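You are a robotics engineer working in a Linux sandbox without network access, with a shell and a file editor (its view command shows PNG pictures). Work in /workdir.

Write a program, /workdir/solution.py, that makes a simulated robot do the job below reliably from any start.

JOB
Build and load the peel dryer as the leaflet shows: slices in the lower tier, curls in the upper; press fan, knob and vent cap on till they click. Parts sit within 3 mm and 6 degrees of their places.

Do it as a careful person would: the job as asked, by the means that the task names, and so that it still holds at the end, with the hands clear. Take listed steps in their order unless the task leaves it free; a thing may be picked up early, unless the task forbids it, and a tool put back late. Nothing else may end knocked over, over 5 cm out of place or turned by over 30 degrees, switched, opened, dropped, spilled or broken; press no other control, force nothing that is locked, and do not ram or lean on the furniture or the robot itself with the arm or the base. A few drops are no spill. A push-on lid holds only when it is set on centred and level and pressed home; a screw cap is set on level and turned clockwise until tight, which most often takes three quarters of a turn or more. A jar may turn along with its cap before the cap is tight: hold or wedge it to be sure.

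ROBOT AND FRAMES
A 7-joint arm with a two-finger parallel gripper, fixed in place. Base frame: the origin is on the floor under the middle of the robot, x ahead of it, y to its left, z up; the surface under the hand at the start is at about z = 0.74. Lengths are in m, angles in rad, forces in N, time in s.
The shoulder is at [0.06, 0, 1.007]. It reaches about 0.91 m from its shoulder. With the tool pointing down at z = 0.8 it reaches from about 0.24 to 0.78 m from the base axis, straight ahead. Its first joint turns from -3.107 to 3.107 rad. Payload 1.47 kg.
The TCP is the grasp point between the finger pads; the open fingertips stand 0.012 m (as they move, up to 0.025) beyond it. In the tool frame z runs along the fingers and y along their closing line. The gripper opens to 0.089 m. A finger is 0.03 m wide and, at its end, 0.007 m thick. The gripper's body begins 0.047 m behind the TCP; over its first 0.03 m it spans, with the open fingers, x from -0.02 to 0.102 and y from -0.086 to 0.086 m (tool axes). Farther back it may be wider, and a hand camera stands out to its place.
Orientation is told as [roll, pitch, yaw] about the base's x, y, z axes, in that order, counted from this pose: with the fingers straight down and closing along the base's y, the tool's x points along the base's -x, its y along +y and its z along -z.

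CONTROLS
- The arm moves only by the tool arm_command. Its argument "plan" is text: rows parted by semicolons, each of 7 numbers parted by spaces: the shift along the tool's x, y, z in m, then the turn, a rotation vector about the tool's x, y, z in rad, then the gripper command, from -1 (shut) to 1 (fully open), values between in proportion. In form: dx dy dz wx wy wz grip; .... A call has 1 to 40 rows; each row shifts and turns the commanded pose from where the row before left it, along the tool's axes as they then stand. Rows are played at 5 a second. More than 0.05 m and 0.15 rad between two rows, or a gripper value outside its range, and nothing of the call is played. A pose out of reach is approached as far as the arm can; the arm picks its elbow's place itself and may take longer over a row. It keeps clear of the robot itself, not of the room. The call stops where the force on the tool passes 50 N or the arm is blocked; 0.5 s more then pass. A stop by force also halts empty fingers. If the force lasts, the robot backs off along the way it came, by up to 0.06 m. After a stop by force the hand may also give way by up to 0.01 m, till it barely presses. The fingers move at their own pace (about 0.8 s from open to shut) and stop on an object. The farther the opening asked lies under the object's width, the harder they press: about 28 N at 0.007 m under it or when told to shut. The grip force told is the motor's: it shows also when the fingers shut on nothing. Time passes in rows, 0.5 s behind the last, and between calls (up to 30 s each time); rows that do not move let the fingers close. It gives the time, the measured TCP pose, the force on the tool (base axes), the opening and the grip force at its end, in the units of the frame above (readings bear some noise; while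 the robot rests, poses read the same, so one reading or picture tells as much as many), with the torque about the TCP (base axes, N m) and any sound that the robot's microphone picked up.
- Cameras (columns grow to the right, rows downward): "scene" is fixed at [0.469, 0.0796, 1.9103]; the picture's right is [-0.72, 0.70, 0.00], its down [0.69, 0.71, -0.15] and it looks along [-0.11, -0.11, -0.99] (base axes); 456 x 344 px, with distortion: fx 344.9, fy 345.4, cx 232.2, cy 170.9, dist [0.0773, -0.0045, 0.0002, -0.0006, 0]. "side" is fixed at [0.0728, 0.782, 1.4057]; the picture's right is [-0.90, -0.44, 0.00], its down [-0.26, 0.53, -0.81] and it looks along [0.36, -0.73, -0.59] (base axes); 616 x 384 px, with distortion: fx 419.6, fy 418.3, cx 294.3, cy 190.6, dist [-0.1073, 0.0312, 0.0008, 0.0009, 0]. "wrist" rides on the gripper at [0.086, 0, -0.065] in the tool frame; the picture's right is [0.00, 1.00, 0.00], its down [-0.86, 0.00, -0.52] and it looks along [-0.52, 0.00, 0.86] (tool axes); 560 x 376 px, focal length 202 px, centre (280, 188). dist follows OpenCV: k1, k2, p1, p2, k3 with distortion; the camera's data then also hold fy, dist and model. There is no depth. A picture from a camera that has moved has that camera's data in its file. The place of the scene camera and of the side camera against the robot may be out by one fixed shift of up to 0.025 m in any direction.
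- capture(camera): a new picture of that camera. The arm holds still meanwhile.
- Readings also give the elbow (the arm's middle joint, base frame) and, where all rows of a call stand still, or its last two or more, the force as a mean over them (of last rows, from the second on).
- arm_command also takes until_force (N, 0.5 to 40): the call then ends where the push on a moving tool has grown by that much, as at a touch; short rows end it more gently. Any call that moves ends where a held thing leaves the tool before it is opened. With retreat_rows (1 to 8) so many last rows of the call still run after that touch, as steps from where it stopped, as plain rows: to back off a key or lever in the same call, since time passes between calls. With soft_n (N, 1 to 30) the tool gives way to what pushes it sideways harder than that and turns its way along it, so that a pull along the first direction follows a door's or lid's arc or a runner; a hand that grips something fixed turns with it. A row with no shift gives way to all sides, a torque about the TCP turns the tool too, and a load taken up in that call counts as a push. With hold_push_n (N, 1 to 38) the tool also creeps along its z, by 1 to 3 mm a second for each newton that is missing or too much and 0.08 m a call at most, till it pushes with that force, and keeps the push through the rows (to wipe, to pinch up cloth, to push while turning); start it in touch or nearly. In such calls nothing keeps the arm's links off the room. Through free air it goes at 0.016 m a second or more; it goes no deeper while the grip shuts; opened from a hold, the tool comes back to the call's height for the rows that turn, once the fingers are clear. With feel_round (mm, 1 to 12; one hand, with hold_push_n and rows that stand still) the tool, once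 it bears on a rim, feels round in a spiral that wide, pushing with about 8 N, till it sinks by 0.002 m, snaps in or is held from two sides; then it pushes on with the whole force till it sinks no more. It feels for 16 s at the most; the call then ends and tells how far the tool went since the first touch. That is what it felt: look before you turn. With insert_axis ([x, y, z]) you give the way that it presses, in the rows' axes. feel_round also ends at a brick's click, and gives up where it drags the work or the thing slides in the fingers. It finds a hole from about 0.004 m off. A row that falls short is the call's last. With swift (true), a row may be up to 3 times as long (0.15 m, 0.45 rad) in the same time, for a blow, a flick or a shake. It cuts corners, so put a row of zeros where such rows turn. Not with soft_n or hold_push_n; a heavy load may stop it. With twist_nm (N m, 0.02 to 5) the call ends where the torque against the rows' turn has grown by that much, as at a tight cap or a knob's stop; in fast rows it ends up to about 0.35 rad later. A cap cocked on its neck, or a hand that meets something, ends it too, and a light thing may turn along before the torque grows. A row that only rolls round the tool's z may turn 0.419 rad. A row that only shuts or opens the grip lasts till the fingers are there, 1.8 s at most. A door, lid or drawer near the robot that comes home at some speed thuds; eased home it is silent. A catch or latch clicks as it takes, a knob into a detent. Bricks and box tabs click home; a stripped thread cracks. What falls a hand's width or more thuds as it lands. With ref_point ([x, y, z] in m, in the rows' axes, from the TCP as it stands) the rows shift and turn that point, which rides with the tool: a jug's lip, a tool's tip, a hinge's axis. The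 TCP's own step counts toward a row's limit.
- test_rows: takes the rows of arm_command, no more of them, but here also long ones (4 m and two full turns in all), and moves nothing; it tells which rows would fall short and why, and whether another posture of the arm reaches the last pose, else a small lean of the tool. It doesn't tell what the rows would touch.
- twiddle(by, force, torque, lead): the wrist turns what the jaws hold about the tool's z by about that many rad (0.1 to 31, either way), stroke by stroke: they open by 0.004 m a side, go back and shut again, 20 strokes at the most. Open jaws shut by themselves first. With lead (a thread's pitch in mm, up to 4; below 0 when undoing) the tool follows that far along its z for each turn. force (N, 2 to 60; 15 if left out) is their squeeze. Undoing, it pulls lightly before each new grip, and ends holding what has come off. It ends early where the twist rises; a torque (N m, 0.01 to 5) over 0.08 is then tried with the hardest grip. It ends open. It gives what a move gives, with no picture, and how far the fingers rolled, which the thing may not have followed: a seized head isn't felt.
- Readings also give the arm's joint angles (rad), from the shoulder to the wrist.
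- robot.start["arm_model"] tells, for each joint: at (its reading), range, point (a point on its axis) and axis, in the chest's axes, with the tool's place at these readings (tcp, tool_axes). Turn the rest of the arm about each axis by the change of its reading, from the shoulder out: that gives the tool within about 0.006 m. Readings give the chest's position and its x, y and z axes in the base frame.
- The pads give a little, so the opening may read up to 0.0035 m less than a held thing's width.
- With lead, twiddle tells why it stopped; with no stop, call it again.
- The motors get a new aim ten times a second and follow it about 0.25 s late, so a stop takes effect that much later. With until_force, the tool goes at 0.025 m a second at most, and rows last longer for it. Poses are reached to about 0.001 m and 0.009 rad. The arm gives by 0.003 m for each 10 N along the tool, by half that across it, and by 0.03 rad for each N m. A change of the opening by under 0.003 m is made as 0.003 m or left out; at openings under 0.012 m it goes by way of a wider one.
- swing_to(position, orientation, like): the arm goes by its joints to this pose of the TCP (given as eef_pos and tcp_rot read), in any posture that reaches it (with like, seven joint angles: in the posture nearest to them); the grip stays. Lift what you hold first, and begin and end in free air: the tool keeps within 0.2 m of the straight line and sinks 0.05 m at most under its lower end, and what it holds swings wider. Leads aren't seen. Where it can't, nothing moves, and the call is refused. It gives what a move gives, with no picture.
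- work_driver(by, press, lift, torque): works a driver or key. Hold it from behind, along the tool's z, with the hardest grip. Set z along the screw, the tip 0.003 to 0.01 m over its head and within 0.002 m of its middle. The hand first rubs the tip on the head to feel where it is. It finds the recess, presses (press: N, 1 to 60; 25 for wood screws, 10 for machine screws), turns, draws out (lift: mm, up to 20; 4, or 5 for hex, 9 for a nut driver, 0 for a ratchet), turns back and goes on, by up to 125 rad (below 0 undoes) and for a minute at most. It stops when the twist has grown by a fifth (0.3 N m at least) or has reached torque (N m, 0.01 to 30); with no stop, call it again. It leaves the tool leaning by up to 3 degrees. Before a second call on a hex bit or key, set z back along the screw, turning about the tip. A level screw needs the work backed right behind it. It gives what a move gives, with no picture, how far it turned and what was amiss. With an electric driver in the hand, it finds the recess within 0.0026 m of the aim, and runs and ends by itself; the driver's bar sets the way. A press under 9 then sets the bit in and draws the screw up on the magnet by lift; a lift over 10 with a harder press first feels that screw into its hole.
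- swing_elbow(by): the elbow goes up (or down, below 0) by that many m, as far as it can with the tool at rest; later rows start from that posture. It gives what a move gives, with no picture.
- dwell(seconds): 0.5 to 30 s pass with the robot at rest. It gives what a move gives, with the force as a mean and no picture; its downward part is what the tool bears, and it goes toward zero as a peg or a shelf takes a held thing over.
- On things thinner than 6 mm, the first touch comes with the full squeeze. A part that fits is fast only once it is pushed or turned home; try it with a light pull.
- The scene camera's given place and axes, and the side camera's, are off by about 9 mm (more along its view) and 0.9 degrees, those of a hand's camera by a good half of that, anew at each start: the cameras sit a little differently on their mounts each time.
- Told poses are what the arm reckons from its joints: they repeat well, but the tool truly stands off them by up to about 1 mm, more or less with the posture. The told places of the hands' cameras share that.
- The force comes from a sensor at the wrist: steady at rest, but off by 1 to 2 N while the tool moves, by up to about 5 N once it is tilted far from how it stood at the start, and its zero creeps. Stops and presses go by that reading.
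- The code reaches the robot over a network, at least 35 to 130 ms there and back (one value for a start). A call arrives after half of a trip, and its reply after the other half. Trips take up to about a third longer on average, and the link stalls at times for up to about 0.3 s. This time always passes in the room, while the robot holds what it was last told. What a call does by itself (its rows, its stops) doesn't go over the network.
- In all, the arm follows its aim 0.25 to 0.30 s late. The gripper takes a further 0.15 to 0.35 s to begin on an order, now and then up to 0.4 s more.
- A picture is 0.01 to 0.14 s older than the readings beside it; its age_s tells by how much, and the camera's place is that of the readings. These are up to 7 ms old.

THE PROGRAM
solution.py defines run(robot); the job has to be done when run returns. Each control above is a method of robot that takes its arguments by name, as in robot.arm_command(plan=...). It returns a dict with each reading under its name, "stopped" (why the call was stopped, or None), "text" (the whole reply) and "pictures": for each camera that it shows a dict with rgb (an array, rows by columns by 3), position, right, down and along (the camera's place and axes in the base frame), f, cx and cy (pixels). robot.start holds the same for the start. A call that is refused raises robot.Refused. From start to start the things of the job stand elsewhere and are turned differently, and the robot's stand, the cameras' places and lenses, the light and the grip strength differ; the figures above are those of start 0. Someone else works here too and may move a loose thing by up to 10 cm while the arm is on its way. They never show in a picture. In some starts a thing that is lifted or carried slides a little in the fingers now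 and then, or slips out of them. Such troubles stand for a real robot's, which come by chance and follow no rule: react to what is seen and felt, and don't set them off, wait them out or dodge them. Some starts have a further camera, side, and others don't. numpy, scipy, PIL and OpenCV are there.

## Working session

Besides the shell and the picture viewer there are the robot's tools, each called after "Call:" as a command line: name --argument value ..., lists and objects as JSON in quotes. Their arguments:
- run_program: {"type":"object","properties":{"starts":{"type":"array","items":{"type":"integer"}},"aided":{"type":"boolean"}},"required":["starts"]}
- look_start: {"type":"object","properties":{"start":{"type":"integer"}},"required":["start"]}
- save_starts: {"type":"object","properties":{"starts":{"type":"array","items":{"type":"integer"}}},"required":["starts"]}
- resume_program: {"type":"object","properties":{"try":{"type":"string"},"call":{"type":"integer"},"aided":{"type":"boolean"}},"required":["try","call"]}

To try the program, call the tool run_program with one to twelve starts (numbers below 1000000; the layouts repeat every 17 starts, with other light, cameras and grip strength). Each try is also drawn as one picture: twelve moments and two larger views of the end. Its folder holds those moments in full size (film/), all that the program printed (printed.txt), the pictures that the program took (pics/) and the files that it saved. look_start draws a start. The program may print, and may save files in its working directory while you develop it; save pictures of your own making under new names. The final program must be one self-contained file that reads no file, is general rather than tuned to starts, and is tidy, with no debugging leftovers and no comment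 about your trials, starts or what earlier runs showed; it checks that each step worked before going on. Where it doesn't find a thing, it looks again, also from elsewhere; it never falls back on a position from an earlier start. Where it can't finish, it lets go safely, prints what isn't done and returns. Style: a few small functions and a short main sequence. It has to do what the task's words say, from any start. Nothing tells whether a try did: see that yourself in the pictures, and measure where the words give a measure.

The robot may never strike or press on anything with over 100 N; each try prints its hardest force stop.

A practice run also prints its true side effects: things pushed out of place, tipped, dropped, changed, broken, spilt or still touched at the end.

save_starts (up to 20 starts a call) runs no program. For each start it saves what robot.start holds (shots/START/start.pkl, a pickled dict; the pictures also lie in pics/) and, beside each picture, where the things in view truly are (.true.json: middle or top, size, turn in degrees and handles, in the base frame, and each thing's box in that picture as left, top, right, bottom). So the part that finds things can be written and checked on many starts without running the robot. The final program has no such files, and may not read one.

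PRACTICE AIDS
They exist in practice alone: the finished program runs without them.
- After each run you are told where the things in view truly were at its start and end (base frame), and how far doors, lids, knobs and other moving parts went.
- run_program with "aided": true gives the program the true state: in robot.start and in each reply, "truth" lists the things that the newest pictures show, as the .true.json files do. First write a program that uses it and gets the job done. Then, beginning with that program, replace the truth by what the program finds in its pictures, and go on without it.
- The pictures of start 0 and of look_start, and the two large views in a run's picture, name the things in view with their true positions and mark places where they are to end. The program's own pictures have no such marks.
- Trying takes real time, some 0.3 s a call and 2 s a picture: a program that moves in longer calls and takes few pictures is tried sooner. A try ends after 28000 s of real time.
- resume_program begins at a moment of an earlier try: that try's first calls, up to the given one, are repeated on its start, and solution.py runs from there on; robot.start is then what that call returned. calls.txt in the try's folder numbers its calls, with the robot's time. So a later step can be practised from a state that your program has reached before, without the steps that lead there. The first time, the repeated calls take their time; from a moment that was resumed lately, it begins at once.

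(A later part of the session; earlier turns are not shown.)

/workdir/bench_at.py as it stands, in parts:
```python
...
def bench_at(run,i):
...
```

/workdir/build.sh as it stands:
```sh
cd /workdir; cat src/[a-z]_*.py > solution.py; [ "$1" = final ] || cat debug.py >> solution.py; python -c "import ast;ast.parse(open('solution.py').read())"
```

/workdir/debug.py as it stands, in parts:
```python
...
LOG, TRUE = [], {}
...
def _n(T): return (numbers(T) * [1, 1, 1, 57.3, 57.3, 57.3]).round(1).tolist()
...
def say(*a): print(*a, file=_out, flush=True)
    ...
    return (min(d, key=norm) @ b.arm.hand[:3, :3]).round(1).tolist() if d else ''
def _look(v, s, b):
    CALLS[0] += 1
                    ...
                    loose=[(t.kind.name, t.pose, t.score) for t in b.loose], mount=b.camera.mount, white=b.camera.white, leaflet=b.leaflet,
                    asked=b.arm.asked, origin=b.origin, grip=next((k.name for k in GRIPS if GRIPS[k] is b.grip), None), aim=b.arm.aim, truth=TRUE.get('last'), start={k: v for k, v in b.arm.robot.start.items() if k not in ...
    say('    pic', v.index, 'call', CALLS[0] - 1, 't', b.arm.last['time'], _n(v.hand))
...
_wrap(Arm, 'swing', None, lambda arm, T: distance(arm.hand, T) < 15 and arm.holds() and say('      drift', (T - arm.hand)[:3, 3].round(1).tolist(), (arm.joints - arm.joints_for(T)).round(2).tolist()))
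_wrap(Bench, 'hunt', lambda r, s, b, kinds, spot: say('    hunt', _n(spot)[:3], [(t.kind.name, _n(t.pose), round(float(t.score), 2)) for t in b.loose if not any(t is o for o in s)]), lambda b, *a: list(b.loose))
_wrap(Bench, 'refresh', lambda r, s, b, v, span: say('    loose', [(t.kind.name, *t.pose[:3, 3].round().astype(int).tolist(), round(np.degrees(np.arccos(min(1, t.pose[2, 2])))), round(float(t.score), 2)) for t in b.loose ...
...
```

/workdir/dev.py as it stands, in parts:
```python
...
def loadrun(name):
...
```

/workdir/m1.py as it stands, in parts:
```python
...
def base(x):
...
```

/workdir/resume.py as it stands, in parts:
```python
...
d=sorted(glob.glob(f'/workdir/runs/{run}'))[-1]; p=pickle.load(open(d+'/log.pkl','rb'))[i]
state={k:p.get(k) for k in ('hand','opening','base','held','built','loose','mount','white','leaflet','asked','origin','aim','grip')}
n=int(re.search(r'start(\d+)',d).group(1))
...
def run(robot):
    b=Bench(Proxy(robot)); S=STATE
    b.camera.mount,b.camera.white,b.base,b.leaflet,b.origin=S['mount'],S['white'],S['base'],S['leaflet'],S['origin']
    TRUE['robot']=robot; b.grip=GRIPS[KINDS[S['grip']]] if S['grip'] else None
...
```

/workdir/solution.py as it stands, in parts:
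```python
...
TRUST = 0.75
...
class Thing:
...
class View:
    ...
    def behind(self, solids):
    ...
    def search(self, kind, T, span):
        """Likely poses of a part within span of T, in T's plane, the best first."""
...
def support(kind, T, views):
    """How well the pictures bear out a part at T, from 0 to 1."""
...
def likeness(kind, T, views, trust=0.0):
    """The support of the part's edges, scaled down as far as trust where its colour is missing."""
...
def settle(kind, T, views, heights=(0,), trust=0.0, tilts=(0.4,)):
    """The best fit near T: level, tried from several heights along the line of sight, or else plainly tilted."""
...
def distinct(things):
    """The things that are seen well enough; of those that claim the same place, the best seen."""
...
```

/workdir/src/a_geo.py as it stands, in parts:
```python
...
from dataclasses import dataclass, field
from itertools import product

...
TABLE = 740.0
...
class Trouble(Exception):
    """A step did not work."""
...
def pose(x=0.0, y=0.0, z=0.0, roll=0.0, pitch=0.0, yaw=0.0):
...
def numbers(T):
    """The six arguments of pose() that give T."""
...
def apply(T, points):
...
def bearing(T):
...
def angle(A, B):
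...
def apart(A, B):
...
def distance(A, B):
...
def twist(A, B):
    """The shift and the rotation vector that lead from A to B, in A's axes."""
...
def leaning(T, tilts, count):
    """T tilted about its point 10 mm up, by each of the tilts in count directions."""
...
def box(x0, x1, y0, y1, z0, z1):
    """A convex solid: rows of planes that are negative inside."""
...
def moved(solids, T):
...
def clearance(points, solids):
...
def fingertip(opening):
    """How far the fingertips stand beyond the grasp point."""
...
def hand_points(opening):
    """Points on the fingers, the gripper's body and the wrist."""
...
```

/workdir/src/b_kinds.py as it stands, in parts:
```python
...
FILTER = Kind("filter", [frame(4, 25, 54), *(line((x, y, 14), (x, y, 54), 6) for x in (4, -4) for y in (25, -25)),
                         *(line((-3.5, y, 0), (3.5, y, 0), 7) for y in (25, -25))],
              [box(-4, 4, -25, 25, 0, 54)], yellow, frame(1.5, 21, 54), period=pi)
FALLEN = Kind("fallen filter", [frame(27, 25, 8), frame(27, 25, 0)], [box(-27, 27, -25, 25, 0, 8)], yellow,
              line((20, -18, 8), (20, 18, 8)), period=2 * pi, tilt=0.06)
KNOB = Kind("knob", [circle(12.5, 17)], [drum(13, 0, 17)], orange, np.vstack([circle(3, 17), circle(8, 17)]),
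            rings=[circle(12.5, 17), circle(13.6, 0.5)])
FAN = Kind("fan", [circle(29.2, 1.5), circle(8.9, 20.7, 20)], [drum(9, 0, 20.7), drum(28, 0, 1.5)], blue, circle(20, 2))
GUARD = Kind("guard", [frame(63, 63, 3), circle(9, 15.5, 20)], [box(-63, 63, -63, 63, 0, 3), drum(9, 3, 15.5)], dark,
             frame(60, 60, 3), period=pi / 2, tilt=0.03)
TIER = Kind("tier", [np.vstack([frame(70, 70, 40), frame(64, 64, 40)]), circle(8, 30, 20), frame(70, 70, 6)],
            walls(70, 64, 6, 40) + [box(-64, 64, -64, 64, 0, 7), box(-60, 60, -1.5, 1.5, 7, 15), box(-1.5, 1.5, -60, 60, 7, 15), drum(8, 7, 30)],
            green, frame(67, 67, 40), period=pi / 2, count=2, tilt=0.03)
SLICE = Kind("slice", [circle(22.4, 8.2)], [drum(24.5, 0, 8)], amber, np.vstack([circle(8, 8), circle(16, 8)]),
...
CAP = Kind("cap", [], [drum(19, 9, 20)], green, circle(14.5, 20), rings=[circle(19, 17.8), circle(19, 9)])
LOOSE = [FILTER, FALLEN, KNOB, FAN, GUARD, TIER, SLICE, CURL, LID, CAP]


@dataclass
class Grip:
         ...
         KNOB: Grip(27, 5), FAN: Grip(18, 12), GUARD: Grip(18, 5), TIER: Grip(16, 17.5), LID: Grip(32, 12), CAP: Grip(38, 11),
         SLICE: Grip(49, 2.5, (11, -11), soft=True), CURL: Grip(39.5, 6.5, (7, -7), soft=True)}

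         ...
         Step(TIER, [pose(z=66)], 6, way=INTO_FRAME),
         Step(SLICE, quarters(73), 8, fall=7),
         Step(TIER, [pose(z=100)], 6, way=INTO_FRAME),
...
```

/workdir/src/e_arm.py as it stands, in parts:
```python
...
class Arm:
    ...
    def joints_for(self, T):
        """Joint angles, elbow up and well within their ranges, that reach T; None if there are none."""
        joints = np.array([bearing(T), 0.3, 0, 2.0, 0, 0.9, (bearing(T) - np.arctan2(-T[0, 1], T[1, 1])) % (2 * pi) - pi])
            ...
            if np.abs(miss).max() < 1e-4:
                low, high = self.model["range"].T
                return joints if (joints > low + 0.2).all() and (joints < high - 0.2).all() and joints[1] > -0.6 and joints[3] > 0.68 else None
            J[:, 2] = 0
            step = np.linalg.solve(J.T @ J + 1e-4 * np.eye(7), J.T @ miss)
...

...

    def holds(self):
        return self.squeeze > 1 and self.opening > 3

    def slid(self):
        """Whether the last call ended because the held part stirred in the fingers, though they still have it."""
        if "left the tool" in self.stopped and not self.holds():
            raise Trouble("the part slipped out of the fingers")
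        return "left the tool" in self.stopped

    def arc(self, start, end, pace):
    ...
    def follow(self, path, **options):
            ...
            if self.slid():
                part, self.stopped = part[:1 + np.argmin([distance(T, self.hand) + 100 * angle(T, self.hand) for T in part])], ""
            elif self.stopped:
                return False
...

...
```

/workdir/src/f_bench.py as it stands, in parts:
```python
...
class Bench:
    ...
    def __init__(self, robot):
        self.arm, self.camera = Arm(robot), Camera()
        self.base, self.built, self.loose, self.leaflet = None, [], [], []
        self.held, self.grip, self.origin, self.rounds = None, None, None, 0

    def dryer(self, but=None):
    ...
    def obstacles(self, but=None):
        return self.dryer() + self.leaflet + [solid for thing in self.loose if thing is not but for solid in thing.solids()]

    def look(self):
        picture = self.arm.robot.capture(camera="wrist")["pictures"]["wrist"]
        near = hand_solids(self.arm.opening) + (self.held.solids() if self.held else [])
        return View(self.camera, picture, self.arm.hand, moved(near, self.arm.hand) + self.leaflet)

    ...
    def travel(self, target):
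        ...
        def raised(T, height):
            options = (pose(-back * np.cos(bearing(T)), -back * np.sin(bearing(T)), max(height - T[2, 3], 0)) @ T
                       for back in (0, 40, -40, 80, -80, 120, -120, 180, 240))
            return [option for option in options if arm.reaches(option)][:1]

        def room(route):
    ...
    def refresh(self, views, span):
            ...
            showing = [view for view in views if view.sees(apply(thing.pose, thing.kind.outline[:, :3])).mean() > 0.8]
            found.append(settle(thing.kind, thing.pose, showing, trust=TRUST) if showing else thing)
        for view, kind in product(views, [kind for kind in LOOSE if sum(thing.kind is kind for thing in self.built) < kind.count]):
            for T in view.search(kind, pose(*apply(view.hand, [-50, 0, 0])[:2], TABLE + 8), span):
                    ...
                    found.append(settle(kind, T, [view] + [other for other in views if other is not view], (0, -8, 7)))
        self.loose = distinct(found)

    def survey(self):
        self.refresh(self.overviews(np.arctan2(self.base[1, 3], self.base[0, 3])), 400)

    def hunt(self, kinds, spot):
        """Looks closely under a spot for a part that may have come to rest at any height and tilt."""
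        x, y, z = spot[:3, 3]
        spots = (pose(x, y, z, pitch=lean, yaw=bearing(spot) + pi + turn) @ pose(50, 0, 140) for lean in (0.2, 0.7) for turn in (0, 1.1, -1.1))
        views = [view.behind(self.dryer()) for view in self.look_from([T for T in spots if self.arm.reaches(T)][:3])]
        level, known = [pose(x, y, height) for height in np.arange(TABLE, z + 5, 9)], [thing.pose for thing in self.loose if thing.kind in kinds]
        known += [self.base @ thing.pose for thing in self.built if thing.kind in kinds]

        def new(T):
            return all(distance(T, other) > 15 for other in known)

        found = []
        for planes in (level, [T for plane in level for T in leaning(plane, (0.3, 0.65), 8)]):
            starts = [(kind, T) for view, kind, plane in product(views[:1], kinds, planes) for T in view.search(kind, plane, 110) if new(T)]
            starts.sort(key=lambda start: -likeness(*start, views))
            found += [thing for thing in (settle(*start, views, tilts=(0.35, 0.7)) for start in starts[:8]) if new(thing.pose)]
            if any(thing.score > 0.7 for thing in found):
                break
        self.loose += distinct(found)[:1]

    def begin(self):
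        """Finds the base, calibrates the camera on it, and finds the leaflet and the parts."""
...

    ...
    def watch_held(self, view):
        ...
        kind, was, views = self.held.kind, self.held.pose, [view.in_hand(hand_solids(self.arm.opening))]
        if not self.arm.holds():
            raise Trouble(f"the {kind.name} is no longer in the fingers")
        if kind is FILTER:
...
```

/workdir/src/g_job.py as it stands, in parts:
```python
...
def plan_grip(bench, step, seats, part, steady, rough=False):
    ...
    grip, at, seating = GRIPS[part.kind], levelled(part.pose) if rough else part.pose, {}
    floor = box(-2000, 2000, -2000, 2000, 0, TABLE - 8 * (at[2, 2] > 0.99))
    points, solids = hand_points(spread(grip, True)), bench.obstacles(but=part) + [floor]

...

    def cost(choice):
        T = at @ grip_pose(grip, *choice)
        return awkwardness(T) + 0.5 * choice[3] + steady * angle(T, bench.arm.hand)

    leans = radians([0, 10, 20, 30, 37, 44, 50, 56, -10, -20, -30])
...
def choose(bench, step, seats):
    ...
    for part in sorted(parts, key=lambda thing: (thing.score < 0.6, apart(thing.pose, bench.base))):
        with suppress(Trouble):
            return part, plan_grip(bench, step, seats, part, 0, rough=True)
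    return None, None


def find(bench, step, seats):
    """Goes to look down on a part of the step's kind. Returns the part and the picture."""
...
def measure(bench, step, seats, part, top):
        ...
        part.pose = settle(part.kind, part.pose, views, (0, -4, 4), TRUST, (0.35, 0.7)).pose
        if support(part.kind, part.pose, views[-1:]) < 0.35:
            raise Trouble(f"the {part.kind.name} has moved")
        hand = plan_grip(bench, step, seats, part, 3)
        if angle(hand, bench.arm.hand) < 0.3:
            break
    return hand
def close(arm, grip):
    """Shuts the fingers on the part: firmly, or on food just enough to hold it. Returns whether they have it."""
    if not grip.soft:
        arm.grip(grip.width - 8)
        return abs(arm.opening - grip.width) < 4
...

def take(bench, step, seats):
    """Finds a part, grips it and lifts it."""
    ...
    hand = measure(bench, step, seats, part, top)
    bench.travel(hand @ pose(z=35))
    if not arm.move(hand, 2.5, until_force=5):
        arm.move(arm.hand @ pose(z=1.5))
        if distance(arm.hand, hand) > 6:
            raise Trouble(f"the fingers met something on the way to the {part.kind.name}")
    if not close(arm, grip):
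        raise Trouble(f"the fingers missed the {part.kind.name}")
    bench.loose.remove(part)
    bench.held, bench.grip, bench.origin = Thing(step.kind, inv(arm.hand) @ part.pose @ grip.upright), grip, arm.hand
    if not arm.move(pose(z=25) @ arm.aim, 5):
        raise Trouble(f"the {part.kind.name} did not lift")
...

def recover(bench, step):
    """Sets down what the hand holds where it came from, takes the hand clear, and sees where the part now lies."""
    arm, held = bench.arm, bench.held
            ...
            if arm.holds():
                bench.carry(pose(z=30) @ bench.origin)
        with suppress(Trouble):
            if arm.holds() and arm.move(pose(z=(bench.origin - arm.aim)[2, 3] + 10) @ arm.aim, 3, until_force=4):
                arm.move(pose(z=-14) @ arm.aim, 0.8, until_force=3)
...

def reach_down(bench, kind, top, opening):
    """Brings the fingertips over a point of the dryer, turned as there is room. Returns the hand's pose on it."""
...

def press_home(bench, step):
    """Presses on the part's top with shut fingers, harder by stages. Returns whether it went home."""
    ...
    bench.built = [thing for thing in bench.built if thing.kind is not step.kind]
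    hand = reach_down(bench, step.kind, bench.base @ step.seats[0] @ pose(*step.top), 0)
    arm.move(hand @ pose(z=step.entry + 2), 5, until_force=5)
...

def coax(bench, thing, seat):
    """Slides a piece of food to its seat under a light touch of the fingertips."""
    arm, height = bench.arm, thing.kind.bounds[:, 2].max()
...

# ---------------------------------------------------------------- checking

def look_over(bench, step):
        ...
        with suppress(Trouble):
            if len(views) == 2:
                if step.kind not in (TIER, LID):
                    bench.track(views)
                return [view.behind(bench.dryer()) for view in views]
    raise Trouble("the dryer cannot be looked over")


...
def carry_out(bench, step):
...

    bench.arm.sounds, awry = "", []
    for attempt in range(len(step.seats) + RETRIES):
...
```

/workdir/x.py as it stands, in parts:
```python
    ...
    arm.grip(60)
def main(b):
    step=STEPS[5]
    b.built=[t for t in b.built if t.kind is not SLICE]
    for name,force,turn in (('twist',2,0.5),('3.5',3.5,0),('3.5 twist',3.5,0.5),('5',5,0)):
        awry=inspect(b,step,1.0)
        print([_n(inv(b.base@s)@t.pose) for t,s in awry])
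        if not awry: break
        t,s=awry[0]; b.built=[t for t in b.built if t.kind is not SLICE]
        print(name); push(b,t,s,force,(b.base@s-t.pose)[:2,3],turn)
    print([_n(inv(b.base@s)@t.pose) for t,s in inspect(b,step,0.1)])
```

Call:
resume_program --try "021_start6" --call 259

```text
start 6: the program ran to its end; ended at 657 s after 53 calls; force stops 0; side effects: none; picture: runs/025_start6/film.png
truly, at the start (base frame, m): peel dryer base middle [0.485, -0.035, 0.776], turned -90.0 degrees; air filter middle [0.555, -0.427, 0.775], turned -89.0 degrees; fan guard middle [0.368, 0.151, 0.756], turned 80.0 degrees; drying tier middle [0.346, 0.331, 0.768], turned -87.0 degrees; mandarin slice middle [0.347, -0.185, 0.759], turned -89.0 degrees; mandarin slice middle [0.348, -0.265, 0.759], turned -89.0 degrees; mandarin slice middle [0.349, -0.345, 0.759], turned -89.0 degrees; mandarin slice middle [0.35, -0.425, 0.759], turned -89.0 degrees; drying tier middle [0.526, 0.171, 0.768], turned -87.0 degrees; peel curl middle [0.418, -0.175, 0.759], turned -58.0 degrees; peel curl middle [0.468, -0.281, 0.759], turned 159.0 degrees; peel curl middle [0.474, -0.35, 0.759], turned -104.0 degrees; peel curl middle [0.47, -0.455, 0.759], turned 115.0 degrees; dryer lid middle [0.511, 0.368, 0.759], turned 173.0 degrees; fan middle [0.665, -0.347, 0.75], turned -110.0 degrees; vent cap middle [0.545, -0.185, 0.758], turned 21.0 degrees
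truly, at the end (base frame, m): peel dryer base middle [0.485, -0.035, 0.776], turned -90.0 degrees; air filter middle [0.51, -0.106, 0.773], turned -90.0 degrees; fan guard middle [0.509, -0.027, 0.796], turned 90.0 degrees; drying tier middle [0.346, 0.331, 0.768], turned -87.0 degrees; mandarin slice middle [0.545, -0.062, 0.817], turned -139.0 degrees; mandarin slice middle [0.348, -0.265, 0.759], turned -89.0 degrees; mandarin slice middle [0.349, -0.345, 0.759], turned -89.0 degrees; mandarin slice middle [0.35, -0.425, 0.759], turned -89.0 degrees; drying tier middle [0.509, -0.026, 0.826], turned -90.0 degrees; peel curl middle [0.418, -0.175, 0.759], turned -58.0 degrees; peel curl middle [0.468, -0.281, 0.759], turned 159.0 degrees; peel curl middle [0.474, -0.35, 0.759], turned -104.0 degrees; peel curl middle [0.47, -0.455, 0.759], turned 115.0 degrees; dryer lid middle [0.511, 0.368, 0.759], turned 173.0 degrees; fan middle [0.509, -0.027, 0.775], turned -125.0 degrees; vent cap middle [0.545, -0.185, 0.758], turned 21.0 degrees
[[5.8, 5.3, 0.0, 0.0, -0.0, -0.0]]
twist
  touch z 83.6 force [ 0.  -0.8  0.8]
[[5.7, 5.1, 0.0, -0.0, -0.0, -0.0]]
3.5
  touch z 82.9 force [ 1.2 -2.5  3.4]
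[[5.5, 4.6, 0.0, -0.0, -0.0, -0.0]]
3.5 twist
  touch z 83.1 force [-0.6 -2.5  3.6]
[[5.0, 5.0, 0.0, -0.0, -0.0, -0.0]]
5
  touch z 82.8 force [ 1.6 -2.5  4.4]
[[5.3, 4.7, 0.0, -0.0, -0.0, -0.0]]
```

```bash
cd /workdir && cat > t.py <<'E'
from dev import *
V,L=loadrun('021_start6')
for i in (40,41,45,47,49,51,53): print(i,[t for t in L[i]['truth'] if 'slice' in t['name'] and t['centre'][2]>.8])
V,L=loadrun('021_start2')
I=[i for i,p in enumerate(L) if p['held'] and p['held'][0]=='tier']
print(I)
i=I[0]-1
T=[T for k,T,s in L[i]['loose'] if k=='tier']; T=min(T,key=lambda T:apart(T,L[i]['hand']))
cv2.imwrite('v/a.png',np.hstack([cv2.resize(np.clip(L[j]['rgb'][:300,100:460,::-1]*1.5,0,255).astype(np.uint8),None,fx=2.3,fy=2.3,interpolation=cv2.INTER_CUBIC) for j in (i,I[0])]))
E
python t.py
```

```text
40 [{'name': 'mandarin slice', 'centre': [0.518, -0.035, 0.88], 'size': [0.05, 0.05, 0.008], 'yaw': -119.0, 'tilt': 0, 'foot_top_z': [0.876, 0.884]}]
41 [{'name': 'mandarin slice', 'centre': [0.549, -0.067, 0.818], 'size': [0.05, 0.05, 0.008], 'yaw': -144.0, 'tilt': 174, 'foot_top_z': [0.812, 0.825]}]
45 [{'name': 'mandarin slice', 'centre': [0.549, -0.067, 0.818], 'size': [0.05, 0.05, 0.008], 'yaw': -144.0, 'tilt': 174, 'foot_top_z': [0.812, 0.825]}]
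47 [{'name': 'mandarin slice', 'centre': [0.544, -0.063, 0.818], 'size': [0.05, 0.05, 0.008], 'yaw': -144.0, 'tilt': 176, 'foot_top_z': [0.812, 0.824]}]
49 [{'name': 'mandarin slice', 'centre': [0.544, -0.063, 0.818], 'size': [0.05, 0.05, 0.008], 'yaw': -144.0, 'tilt': 176, 'foot_top_z': [0.812, 0.824]}]
51 [{'name': 'mandarin slice', 'centre': [0.543, -0.063, 0.818], 'size': [0.05, 0.05, 0.008], 'yaw': -143.0, 'tilt': 176, 'foot_top_z': [0.811, 0.824]}]
53 [{'name': 'mandarin slice', 'centre': [0.543, -0.063, 0.818], 'size': [0.05, 0.05, 0.008], 'yaw': -143.0, 'tilt': 176, 'foot_top_z': [0.811, 0.824]}]
[36, 37, 38, 39, 71, 72, 73, 74]
```

View /workdir/v/a.png

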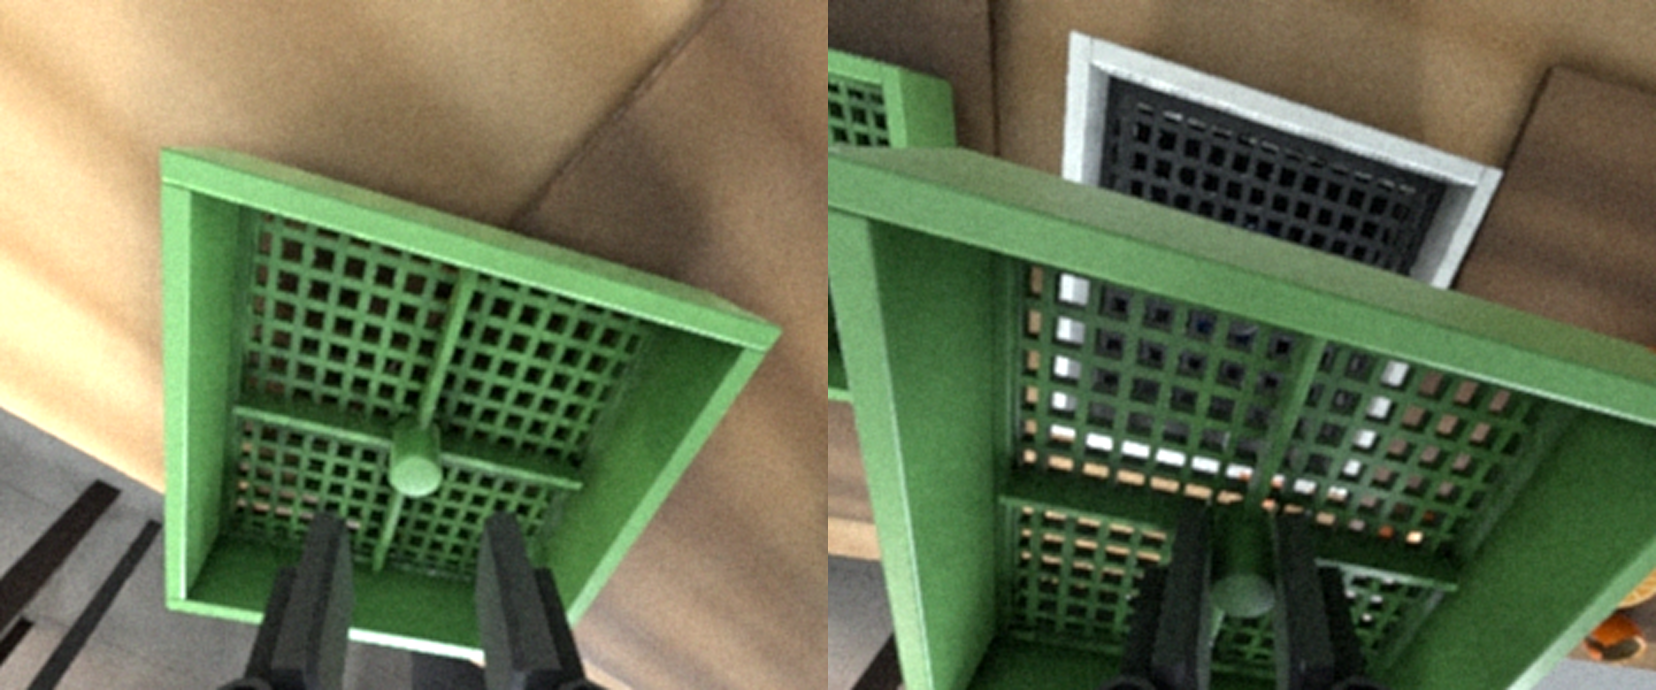

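```bash
cd /workdir; python - <<'E'
s=open('x.py').read()
s=s[:s.index('def main')]+'''
def main(b):
    step=STEPS[5]
    b.built=[t for t in b.built if t.kind is not SLICE]
    for name,force,d,at in (('x',2,(-8,0),(0,0)),('y',2,(0,-8),(0,0)),('anti',2,(-6,3),(0,0)),('outer',1.5,(-8,-8),(6,6)),('inner',2,(-8,-8),(-18,-18))):
        awry=inspect(b,step,1.0)
        print([_n(inv(b.base@s)@t.pose) for t,s in awry])
        if not awry or apart(awry[0][0].pose,b.base@awry[0][1])<4: break
        t,s=awry[0]; b.built=[t for t in b.built if t.kind is not SLICE]
        print(name); push(b,t,s,force,b.base[:2,:2]@d,0,b.base[:2,:2]@at)
    print([_n(inv(b.base@s)@t.pose) for t,s in inspect(b,step,0.1)])
'''
open('x.py','w').write(s)
E
python resume.py 021_start6 49 x.py
```

```text
resume 021_start6 call 259
```

Call:
resume_program --try "021_start6" --call 259

```text
start 6: the program ran to its end; ended at 654 s after 55 calls; force stops 0; side effects: none; picture: runs/026_start6/film.png
truly, at the start (base frame, m): peel dryer base middle [0.485, -0.035, 0.776], turned -90.0 degrees; air filter middle [0.555, -0.427, 0.775], turned -89.0 degrees; fan guard middle [0.368, 0.151, 0.756], turned 80.0 degrees; drying tier middle [0.346, 0.331, 0.768], turned -87.0 degrees; mandarin slice middle [0.347, -0.185, 0.759], turned -89.0 degrees; mandarin slice middle [0.348, -0.265, 0.759], turned -89.0 degrees; mandarin slice middle [0.349, -0.345, 0.759], turned -89.0 degrees; mandarin slice middle [0.35, -0.425, 0.759], turned -89.0 degrees; drying tier middle [0.526, 0.171, 0.768], turned -87.0 degrees; peel curl middle [0.418, -0.175, 0.759], turned -58.0 degrees; peel curl middle [0.468, -0.281, 0.759], turned 159.0 degrees; peel curl middle [0.474, -0.35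, 0.759], turned -104.0 degrees; peel curl middle [0.47, -0.455, 0.759], turned 115.0 degrees; dryer lid middle [0.511, 0.368, 0.759], turned 173.0 degrees; fan middle [0.665, -0.347, 0.75], turned -110.0 degrees; vent cap middle [0.545, -0.185, 0.758], turned 21.0 degrees
truly, at the end (base frame, m): peel dryer base middle [0.485, -0.035, 0.776], turned -90.0 degrees; air filter middle [0.51, -0.106, 0.773], turned -90.0 degrees; fan guard middle [0.509, -0.026, 0.796], turned 90.0 degrees; drying tier middle [0.346, 0.331, 0.768], turned -87.0 degrees; mandarin slice middle [0.534, -0.055, 0.811], turned -146.0 degrees; mandarin slice middle [0.348, -0.265, 0.759], turned -89.0 degrees; mandarin slice middle [0.349, -0.345, 0.759], turned -89.0 degrees; mandarin slice middle [0.35, -0.425, 0.759], turned -89.0 degrees; drying tier middle [0.505, -0.021, 0.833], turned -92.0 degrees; peel curl middle [0.418, -0.175, 0.759], turned -58.0 degrees; peel curl middle [0.468, -0.281, 0.759], turned 159.0 degrees; peel curl middle [0.474, -0.35, 0.759], turned -104.0 degrees; peel curl middle [0.47, -0.455, 0.759], turned 115.0 degrees; dryer lid middle [0.511, 0.368, 0.759], turned 173.0 degrees; fan middle [0.509, -0.027, 0.775], turned -125.0 degrees; vent cap middle [0.545, -0.185, 0.758], turned 21.0 degrees
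[[5.8, 5.3, 0.0, 0.0, -0.0, -0.0]]
x
  touch z 82.9 force [-0.3 -1.7  2.1]
[[5.8, 4.8, -0.0, -0.0, -0.0, -0.0]]
y
  touch z 82.9 force [ 0.4 -0.8  2.2]
[[5.7, 0.3, 0.0, -0.0, -0.0, -0.0]]
anti
  touch z 83.1 force [-0.3 -1.4  2.4]
[[5.5, 0.3, 0.0, -0.0, -0.0, 0.0]]
outer
  touch z 83.5 force [ 0.1 -0.8  2.1]
[[5.1, -0.1, 0.0, -0.0, -0.0, 0.0]]
inner
  touch z 82.6 force [ 6.7 -9.   2.6]
:
  File "solution.py", line 1313, in run
    try: main(b)
         ~~~~^^^
  File "solution.py", line 1336, in main
    print(name); push(b,t,s,force,b.base[:2,:2]@d,0,b.base[:2,:2]@at)
                 ~~~~^^^^^^^^^^^^^^^^^^^^^^^^^^^^^^^^^^^^^^^^^^^^^^^^
  File "solution.py", line 1325, in push
    arm.move(pose(z=60) @ arm.aim, 5)
    ~~~~~~~~^^^^^^^^^^^^^^^^^^^^^^^^^
  File "solution.py", line 1229, in g
    try: r = f(*a, **k)
             ~^^^^^^^^^
  File "solution.py", line 635, in move
    rest, arrived = self.force, self.follow(between(self.aim, T, pace), **options)
                                ~~~~~~~~~~~^^^^^^^^^^^^^^^^^^^^^^^^^^^^^^^^^^^^^^^
  File "solution.py", line 624, in follow
    if self.slid():
       ~~~~~~~~~^^
  File "solution.py", line 593, in slid
    raise Trouble("the part slipped out of the fingers")
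<run_path>.Trouble: the part slipped out of the fingers
```

```bash
cd /workdir && cat > x.py <<'E'
def push(b, thing, seat, at, lean, force=2):
    arm=b.arm; err=(inv(b.base@seat)@thing.pose)[:2,3]
    c=apply(inv(b.base),apply(thing.pose,[0,0,4]))
    P=b.base@pose(c[0]+at[0],c[1]+at[1],c[2]+8,yaw=np.arctan2(at[1],at[0]))
    opts=[P@pose(yaw=y,pitch=0)@pose(pitch=s*lean)@pose(-s*15,0,fingertip(0)) for y,s in ((0,1),(pi,-1))]
    hand=min(opts,key=awkwardness)
    print('  room',round(clearance(apply(pose(z=-4)@hand,hand_points(0)),b.dryer()),1))
    arm.grip(0); b.travel(pose(z=70)@hand)
    arm.move(hand, 4, until_force=3)
    if not arm.move(pose(z=-8)@hand, 0.3, until_force=2):
        arm.move(pose(*b.base[:2,:2]@-err) @ arm.aim, 0.4, hold_push_n=force)
        print('  force',arm.force)
        arm.aim = arm.hand
    arm.move(pose(z=60) @ arm.aim, 5)
    arm.grip(60)
def main(b):
    step=STEPS[5]
    b.built=[t for t in b.built if t.kind is not SLICE]
    for at in ((-5,16),(16,0),(8,14),(-10,17)):
        awry=inspect(b,step,1.0)
        print([_n(inv(b.base@s)@t.pose) for t,s in awry])
        if not awry or apart(awry[0][0].pose,b.base@awry[0][1])<3.5: break
        t,s=awry[0]; b.built=[t for t in b.built if t.kind is not SLICE]
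        print(at); push(b,t,s,at,0.12)
    print([_n(inv(b.base@s)@t.pose) for t,s in inspect(b,step,0.1)])
E
python resume.py 021_start6 49 x.py
```

```text
resume 021_start6 call 259
```

Call:
resume_program --try "021_start6" --call 259

```text
start 6: the program ran to its end; ended at 579 s after 31 calls; force stops 0; side effects: none; picture: runs/027_start6/film.png
truly, at the start (base frame, m): peel dryer base middle [0.485, -0.035, 0.776], turned -90.0 degrees; air filter middle [0.555, -0.427, 0.775], turned -89.0 degrees; fan guard middle [0.368, 0.151, 0.756], turned 80.0 degrees; drying tier middle [0.346, 0.331, 0.768], turned -87.0 degrees; mandarin slice middle [0.347, -0.185, 0.759], turned -89.0 degrees; mandarin slice middle [0.348, -0.265, 0.759], turned -89.0 degrees; mandarin slice middle [0.349, -0.345, 0.759], turned -89.0 degrees; mandarin slice middle [0.35, -0.425, 0.759], turned -89.0 degrees; drying tier middle [0.526, 0.171, 0.768], turned -87.0 degrees; peel curl middle [0.418, -0.175, 0.759], turned -58.0 degrees; peel curl middle [0.468, -0.281, 0.759], turned 159.0 degrees; peel curl middle [0.474, -0.35, 0.759], turned -104.0 degrees; peel curl middle [0.47, -0.455, 0.759], turned 115.0 degrees; dryer lid middle [0.511, 0.368, 0.759], turned 173.0 degrees; fan middle [0.665, -0.347, 0.75], turned -110.0 degrees; vent cap middle [0.545, -0.185, 0.758], turned 21.0 degrees
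truly, at the end (base frame, m): peel dryer base middle [0.485, -0.035, 0.776], turned -90.0 degrees; air filter middle [0.51, -0.106, 0.773], turned -90.0 degrees; fan guard middle [0.509, -0.027, 0.796], turned 90.0 degrees; drying tier middle [0.346, 0.331, 0.768], turned -87.0 degrees; mandarin slice middle [0.538, -0.058, 0.816], turned -144.0 degrees; mandarin slice middle [0.348, -0.265, 0.759], turned -89.0 degrees; mandarin slice middle [0.349, -0.345, 0.759], turned -89.0 degrees; mandarin slice middle [0.35, -0.425, 0.759], turned -89.0 degrees; drying tier middle [0.508, -0.026, 0.826], turned -90.0 degrees; peel curl middle [0.418, -0.175, 0.759], turned -58.0 degrees; peel curl middle [0.468, -0.281, 0.759], turned 159.0 degrees; peel curl middle [0.474, -0.35, 0.759], turned -104.0 degrees; peel curl middle [0.47, -0.455, 0.759], turned 115.0 degrees; dryer lid middle [0.511, 0.368, 0.759], turned 173.0 degrees; fan middle [0.509, -0.027, 0.775], turned -125.0 degrees; vent cap middle [0.545, -0.185, 0.758], turned 21.0 degrees
[[6.2, 5.3, 0.0, -0.0, -0.0, -0.0]]
(-5, 16)
  room 4.6
  force [ 1.  -1.3  2.2]
[[2.5, 2.7, -0.0, -0.0, -0.0, 0.0]]
(16, 0)
  room 8.0
  force [ 1.6 -1.2  2.2]
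[[0.6, -0.9, -0.0, -0.0, -0.0, -0.0]]
[[0.5, -0.9, -0.0, -0.0, -0.0, 0.0]]
```

```bash
cd /workdir && mkdir -p old/src_v4 && cp src/*.py old/src_v4/ && python - <<'E'
import re
def sub(f,a,b):
    s=open(f).read(); assert s.count(a)==1,(f,a,s.count(a)); open(f,'w').write(s.replace(a,b))
K,A,B,J='src/b_kinds.py','src/e_arm.py','src/f_bench.py','src/g_job.py'
sub(K,'SLICE: Grip(49, 2.5,','SLICE: Grip(49, 1.5,')
sub(K,'quarters(73), 8, fall=7','quarters(73), 9, fall=8')
sub(K,'''LOOSE = [FILTER, FALLEN, KNOB, FAN, GUARD, TIER, SLICE, CURL, LID, CAP]
''','''LOOSE = [FILTER, FALLEN, KNOB, FAN, GUARD, TIER, SLICE, CURL, LID, CAP]
HOLDER = [box(-10, 10, -34, 34, 0, 14)]
''')
sub(A,'''"""Joint angles, elbow up and well within their ranges, that reach T; None if there are none."""''',
'''"""Joint angles that reach T with the elbow up and the wrist bent, well within their ranges; None if there are none."""''')
sub(A,'''                low, high = self.model["range"].T
                return joints if (joints > low + 0.2).all() and (joints < high - 0.2).all() and joints[1] > -0.6 and joints[3] > 0.68 else None
''','''                low, high = self.model["range"].T + [[0.2], [-0.2]]
                low[[1, 3, 5]] = -0.6, 0.68, 0.25
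                return joints if ((joints > low) & (joints < high)).all() else None
''')
sub(A,'''    def slid(self):
        """Whether the last call ended because the held part stirred in the fingers, though they still have it."""
        if "left the tool" in self.stopped and not self.holds():
            raise Trouble("the part slipped out of the fingers")
        return "left the tool" in self.stopped
''','''    def rest(self):
        """Lets the arm and the fingers come to a stand, and reads them."""
        for _ in range(4):
            before = self.opening
            self.read(self.robot.dwell(seconds=0.5))
            if abs(self.opening - before) < 1:
                break

    def keeps(self):
        """Whether the fingers have the part, after closing by their smallest step if they barely press."""
        self.rest()
        if not self.holds():
            self.grip(self.asked - 3.1)
            self.rest()
        return self.holds()

    def slid(self):
        """Whether the last call ended because the held part stirred in the fingers, though they still have it."""
        stirred = "left the tool" in self.stopped
        if stirred and not self.keeps():
            raise Trouble("the part slipped out of the fingers")
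        return stirred
''')
sub(A,'''                part, self.stopped = part[:1 + np.argmin([distance(T, self.hand) + 100 * angle(T, self.hand) for T in part])], ""
''','''                part = part[:1 + np.argmin([distance(T, self.hand) + 100 * angle(T, self.hand) for T in part])]
''')
sub(B,'''        self.base, self.built, self.loose, self.leaflet = None, [], [], []
        self.held, self.grip, self.origin, self.rounds = None, None, None, 0
''','''        self.base, self.built, self.loose, self.leaflet, self.holder = None, [], [], [], []
        self.held, self.grip, self.tried, self.rounds = None, None, [], 0
''')
sub(B,'''return self.dryer() + self.leaflet + [solid for thing in self.loose if thing is not but for solid in thing.solids()]''',
'''return self.dryer() + self.leaflet + self.holder + [solid for thing in self.loose if thing is not but for solid in thing.solids()]''')
sub(B,'''    def look(self):
        picture''','''    def look(self):
        self.arm.rest()
        picture''')
sub(B,'''            found.append(settle(thing.kind, thing.pose, showing, trust=TRUST) if showing else thing)
''','''            if showing:
                anew, score = settle(thing.kind, thing.pose, showing, trust=TRUST), likeness(thing.kind, thing.pose, showing, TRUST)
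                thing = anew if anew.score > score + 0.04 else Thing(thing.kind, thing.pose, score)
            found.append(thing)
''')
sub(B,'''        self.loose = distinct(found)

''','''        self.loose = distinct(found)
        self.holder = next((moved(HOLDER, thing.pose) for thing in self.loose if thing.kind is FILTER), self.holder)

''')
s=open(B).read()
i,j=s.index('    def hunt('),s.index('    def begin(')
s=s[:i]+'''    def hunt(self, kinds, spot):
        """Looks from three sides under a spot for a part that may have come to rest at any height and tilt."""
        x, y, z = spot[:3, 3]
        sides = [[pose(x, y, z, pitch=lean, yaw=bearing(spot) + pi) @ pose(yaw=turn) @ pose(0, 0, 130) for lean in (0, 0.3, 0.6, 0.9)]
                 for turn in (-2.1, 0, 2.1)]
        views = [view.behind(self.dryer()) for view in self.look_from(T for side in sides for T in self.arm.within_reach(side))]
        known = [thing.pose for thing in self.loose if thing.kind in kinds] + [self.base @ thing.pose for thing in self.built if thing.kind in kinds]
        level = [pose(x, y, height) for height in np.arange(TABLE, z + 5, 9)]
        planes = level + [T for plane in level for T in leaning(plane, (0.3, 0.65, 1.0), 8)]

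        def new(T):
            return all(distance(T, other) > 15 for other in known)

        starts = [(kind, T) for kind, (k, plane) in product(kinds, enumerate(planes)) for view in (views * 3)[k % 3:][:1]
                  for T in view.search(kind, plane, 110) if new(T)]
        starts.sort(key=lambda start: -likeness(*start, views))
        self.loose += distinct(thing for thing in (settle(*start, views) for start in starts[:10]) if new(thing.pose))[:1]

'''+s[j:]
open(B,'w').write(s)
sub(A,'''    def holds(self):''','''    def within_reach(self, poses):
        """A list with the first of the poses that can be reached, if there is one."""
        return list(islice(filter(self.reaches, poses), 1))

    def holds(self):''')
sub('src/a_geo.py','from itertools import product','from itertools import islice, product')
sub(B,'''            options = (pose(-back * np.cos(bearing(T)), -back * np.sin(bearing(T)), max(height - T[2, 3], 0)) @ T
                       for back in (0, 40, -40, 80, -80, 120, -120, 180, 240))
            return [option for option in options if arm.reaches(option)][:1]
''','''            return arm.within_reach(pose(-back * np.cos(bearing(T)), -back * np.sin(bearing(T)), max(height - T[2, 3], 0)) @ T
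                                    for back in (0, 40, -40, 80, -80, 120, -120, 180, 240))
''')
sub(B,'''        if not self.arm.holds():
            raise Trouble(f"the {kind.name} is no longer in the fingers")''','''        if not (self.arm.holds() or self.arm.keeps()):
            raise Trouble(f"the {kind.name} is no longer in the fingers")''')
sub(J,'''    floor = box(-2000, 2000, -2000, 2000, 0, TABLE - 8 * (at[2, 2] > 0.99))
''','''    floor = box(-2000, 2000, -2000, 2000, 0, TABLE - 8 if at[2, 2] > 0.99 else apply(at, part.kind.bounds)[:, 2].min() - 1)
''')
sub(J,'''        return awkwardness(T) + 0.5 * choice[3] + steady * angle(T, bench.arm.hand)
''','''        repeats = sum(distance(T, other) < 30 and abs(T[:3, 1] @ other[:3, 1]) > 0.85 for other in bench.tried)
        return awkwardness(T) + 0.5 * choice[3] + steady * angle(T, bench.arm.hand) + 2 * repeats
''')
sub(J,'''        if support(part.kind, part.pose, views[-1:]) < 0.35:
            raise Trouble(f"the {part.kind.name} has moved")
''','''        if support(part.kind, part.pose, views[-1:]) < 0.35:
            bench.loose.remove(part)
            bench.hunt(step.forms, pose(z=35) @ part.pose)
            raise Trouble(f"the {part.kind.name} is not where it seemed")
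''')
s=open(J).read()
i,j=s.index('    if not grip.soft:\n        arm.grip(grip.width - 8)'),s.index('def take(')
s=s[:i]+'''    arm.grip(grip.width - (2 if grip.soft else 8))
    return arm.keeps() or arm.keeps() if grip.soft else abs(arm.opening - grip.width) < 4


'''+s[j:]
open(J,'w').write(s)
sub(J,'''            raise Trouble(f"the fingers met something on the way to the {part.kind.name}")
    if not close''','''            raise Trouble(f"the fingers met something on the way to the {part.kind.name}")
    if not close''')
sub(J,'''    bench.travel(hand @ pose(z=35))
''','''    bench.travel(hand @ pose(z=35))
    bench.tried.append(hand)
''')
sub(J,'''    bench.held, bench.grip, bench.origin = Thing(step.kind, inv(arm.hand) @ part.pose @ grip.upright), grip, arm.hand
''','''    bench.held, bench.grip = Thing(step.kind, inv(arm.hand) @ part.pose @ grip.upright), grip
''')
sub(J,'''bench.carry(pose(z=30) @ bench.origin)''','''bench.carry(pose(z=30) @ bench.tried[-1])''')
sub(J,'''(bench.origin - arm.aim)''','''(bench.tried[-1] - arm.aim)''')
s=open(J).read()
i,j=s.index('def reach_down('),s.index('def press_home(')
s=s[:i]+'''def reach_down(bench, tips, opening):
    """Brings the fingers over the one of these fingertip poses that leaves most room. Returns the hand's pose there."""
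    points, solids, hands = hand_points(opening), bench.obstacles(), [T @ pose(z=fingertip(opening)) for T in tips]
    hand = cheapest([(awkwardness(T), T) for T in hands],
                    lambda T, _: crowding(points, [T], solids) if bench.arm.reaches(T, pose(z=70) @ T) else np.inf)[1]
    if hand is None:
        raise Trouble("the fingers cannot reach the part in the dryer")
    bench.arm.grip(opening)
    bench.travel(pose(z=70) @ hand)
    return hand


'''+s[j:]
i,j=s.index('def coax('),s.index('# ---------------------------------------------------------------- checking')
s=s[:i]+'''def coax(bench, thing, seat, attempt):
    """Slides a piece of food to its seat under a light touch; a slice that is far off is tipped a little, to pass the grid."""
    arm, height, place = bench.arm, thing.kind.bounds[:, 2].max(), bench.base @ seat
    top = pose(*apply(thing.pose, [0, 0, height / 2]) + [0, 0, height / 2 + 4])
    if thing.kind is SLICE and apart(thing.pose, place) > 4 and attempt % 3:
        side = top @ pose(yaw=numbers(bench.base)[5] + np.arctan2(seat[1, 3], seat[0, 3]) + 1.1 * (-1) ** attempt) @ pose(16)
        hand = reach_down(bench, [side @ pose(pitch=0.12) @ pose(-15, yaw=yaw) for yaw in (0, pi)], 0)
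    else:
        hand = reach_down(bench, [top @ turn for turn in thing.kind.turns], 14)
    arm.move(hand, 4, until_force=3)
    if not arm.move(pose(z=-8) @ hand, 0.3, until_force=2):
        arm.move(pose(*(place - thing.pose)[:2, 3]) @ arm.aim, 0.4, hold_push_n=2)
        arm.aim = arm.hand
    arm.move(pose(z=60) @ arm.aim, 5)
    arm.grip(60)


'''+s[j:]
open(J,'w').write(s)
sub(J,'''    hand = reach_down(bench, step.kind, bench.base @ step.seats[0] @ pose(*step.top), 0)''',
'''    hand = reach_down(bench, [bench.base @ step.seats[0] @ pose(*step.top) @ turn for turn in step.kind.turns], 0)''')
sub(J,'''        with suppress(Trouble):
            if len(views) == 2:
                if step.kind not in (TIER, LID):
                    bench.track(views)
                return [view.behind(bench.dryer()) for view in views]
''','''        if len(views) == 2:
            with suppress(Trouble):
                if step.kind not in (TIER, LID):
                    bench.track(views)
            return [view.behind(bench.dryer()) for view in views]
''')
sub(J,'coax(bench, thing, seat)\n','coax(bench, thing, seat, attempt)\n')
sub(J,'''    bench.arm.sounds, awry = "", []''','''    bench.arm.sounds, bench.tried, awry = "", [], []''')
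sub(J,'''            recover(bench, step)
        awry''','''            with suppress(Trouble):
                recover(bench, step)
        awry''')
sub('debug.py','origin=b.origin','tried=list(b.tried), holder=b.holder')
sub('resume.py',"'asked','origin',","'asked','tried','holder',")
sub('resume.py',"b.leaflet,b.origin=S['mount'],S['white'],S['base'],S['leaflet'],S['origin']","b.leaflet,b.tried,b.holder=S['mount'],S['white'],S['base'],S['leaflet'],S['tried'] or [],S['holder'] or []")
E
cat > drops.py <<'E'

# ---- drop test (development only)
import random, zlib
DROP = dict(armed=False, done=set(), rate=1.0)
_bcarry, _follow = Bench.carry, Arm.follow
def bcarry(b, target):
    key = (b.held.kind.name, len(b.built))
    DROP['armed'] = key not in DROP['done']
    DROP['done'].add(key)
    DROP['rng'] = random.Random(zlib.crc32(repr((key, b.arm.robot.start['eef_pos'], b.base.round(0).tolist())).encode()))
    try: _bcarry(b, target)
    finally: DROP['armed'] = False
def follow(arm, path, **k):
    if not DROP['armed']: return _follow(arm, path, **k)
    DROP['armed'] = False
    n = DROP['rng'].randrange(0, min(len(path), 26))
    _follow(arm, path[:n])
    asked = arm.asked; arm.asked = arm.opening + 12
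    arm.play([twist(A, B) * np.r_[arm.TOOL / 1000, arm.TOOL] for A, B in zip([arm.aim] + path[n:n + 3], path[n:n + 3])])
    arm.aim = arm.hand; arm.grip(asked)
    say('  DROP row', n, 'of', len(path), _n(arm.hand))
    if arm.holds(): return _follow(arm, path[n + 2:])
    raise Trouble('test drop')
Bench.carry, Arm.follow = bcarry, follow
E
sed -i 's/; python -c/; [ "$1" = drops ] \&\& cat drops.py >> solution.py; python -c/' build.sh; cat build.sh; sh build.sh drops; python -m pyflakes solution.py 2>/dev/null | head; grep -n "origin" src/*.py debug.py
```

```text
cd /workdir; cat src/[a-z]_*.py > solution.py; [ "$1" = final ] || cat debug.py >> solution.py; [ "$1" = drops ] && cat drops.py >> solution.py; python -c "import ast;ast.parse(open('solution.py').read())"
```

```bash
cd /workdir && python - <<'E'
def sub(f,a,b):
    s=open(f).read(); assert s.count(a)==1,(f,a,s.count(a)); open(f,'w').write(s.replace(a,b))
B='src/f_bench.py'
sub(B,'''        level = [pose(x, y, height) for height in np.arange(TABLE, z + 5, 9)]
        planes = level + [T for plane in level for T in leaning(plane, (0.3, 0.65, 1.0), 8)]
''','''        level = [pose(x, y, height) for height in np.arange(TABLE, z + 5, 8)]
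        planes = level + [T for plane in level[::2] for T in leaning(plane, (0.3, 0.65, 1.0), 8)]
''')
sub(B,'''        starts = [(kind, T) for kind, (k, plane) in product(kinds, enumerate(planes)) for view in (views * 3)[k % 3:][:1]
                  for T in view.search(kind, plane, 110) if new(T)]
''','''        starts = [(kind, T) for kind, plane, view in product(kinds, planes, views) for T in view.search(kind, plane, 110) if new(T)]
''')
E
cat > t.py <<'E'
from bench_at import *
for run,I,kinds,spot in (('021_start1',(62,63,64),(SLICE,),pose(529.9,195.0,799.6)),('021_start1',(83,84,85),(TIER,),pose(122,500,790))):
    b,V,L=bench_at(run,I[0]); b.look_from=lambda poses:[V[i] for i in I]
    n=len(b.loose); t=time.time(); b.hunt(kinds,spot); print(time.time()-t,[(numbers(x.pose).round(2),x.score) for x in b.loose[n:]])
E
python t.py; nproc; sh build.sh drops
```

```text
20.929442167282104 [(array([535.59, 170.76, 764.03,  -0.54,  -0.39,  -0.03]), np.float64(0.8739605435347849))]
85.79434728622437 [(array([ 98.24, 510.92, 747.8 ,   0.  ,   0.  ,  -0.77]), np.float64(0.8869172093932103))]
2
```

```bash
cd /workdir && python - <<'E'
B='src/f_bench.py'
s=open(B).read()
i,j=s.index('        planes = level + [T for'),s.index('    def begin(')
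s=s[:i]+'''
        def new(T):
            return all(distance(T, other) > 15 for other in known)

        found = []
        for planes in (level, [T for plane in level[::2] for T in leaning(plane, (0.3, 0.65, 1.0), 8)]):
            starts = [(kind, T) for kind, plane, view in product(kinds, planes, views) for T in view.search(kind, plane, 110) if new(T)]
            starts.sort(key=lambda start: -likeness(*start, views))
            found += [thing for thing in (settle(*start, views) for start in starts[:8]) if new(thing.pose)]
            if any(thing.score > 0.8 for thing in found):
                break
        self.loose += distinct(found)[:1]

'''+s[j:]
open(B,'w').write(s)
s=open('debug.py').read()
s=s.replace("""if not any(t is o for o in s)]), lambda b, *a: list(b.loose))""","""if not any(t is o for o in s)], 'TRUE', _near(kinds[0], spot)), lambda b, *a: list(b.loose))""")
s=s.replace("def _look(v, s, b):","""def _near(kind, spot):
    word = {FILTER: 'filter', GUARD: 'guard', TIER: 'tier', SLICE: 'slice', CURL: 'curl', LID: 'lid', CAP: 'cap', KNOB: 'knob', FAN: 'fan'}[kind]
    return [(np.multiply(t['centre'], 1000).round().tolist(), t.get('tilt')) for t in TRUE.get('last') or [] if t['name'].endswith(word) and 'centre' in t and norm(np.multiply(t['centre'][:2], 1000) - spot[:2, 3]) < 130]
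def _look(v, s, b):""")
open('debug.py','w').write(s)
E
sh build.sh drops; sed -n '/def hunt/,/def begin/p' src/f_bench.py
```

```text
    def hunt(self, kinds, spot):
        """Looks from three sides under a spot for a part that may have come to rest at any height and tilt."""
        x, y, z = spot[:3, 3]
        sides = [[pose(x, y, z, pitch=lean, yaw=bearing(spot) + pi) @ pose(yaw=turn) @ pose(0, 0, 130) for lean in (0, 0.3, 0.6, 0.9)]
                 for turn in (-2.1, 0, 2.1)]
        views = [view.behind(self.dryer()) for view in self.look_from(T for side in sides for T in self.arm.within_reach(side))]
        known = [thing.pose for thing in self.loose if thing.kind in kinds] + [self.base @ thing.pose for thing in self.built if thing.kind in kinds]
        level = [pose(x, y, height) for height in np.arange(TABLE, z + 5, 8)]

        def new(T):
            return all(distance(T, other) > 15 for other in known)

        found = []
        for planes in (level, [T for plane in level[::2] for T in leaning(plane, (0.3, 0.65, 1.0), 8)]):
            starts = [(kind, T) for kind, plane, view in product(kinds, planes, views) for T in view.search(kind, plane, 110) if new(T)]
            starts.sort(key=lambda start: -likeness(*start, views))
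            found += [thing for thing in (settle(*start, views) for start in starts[:8]) if new(thing.pose)]
            if any(thing.score > 0.8 for thing in found):
                break
        self.loose += distinct(found)[:1]

    def begin(self):
```

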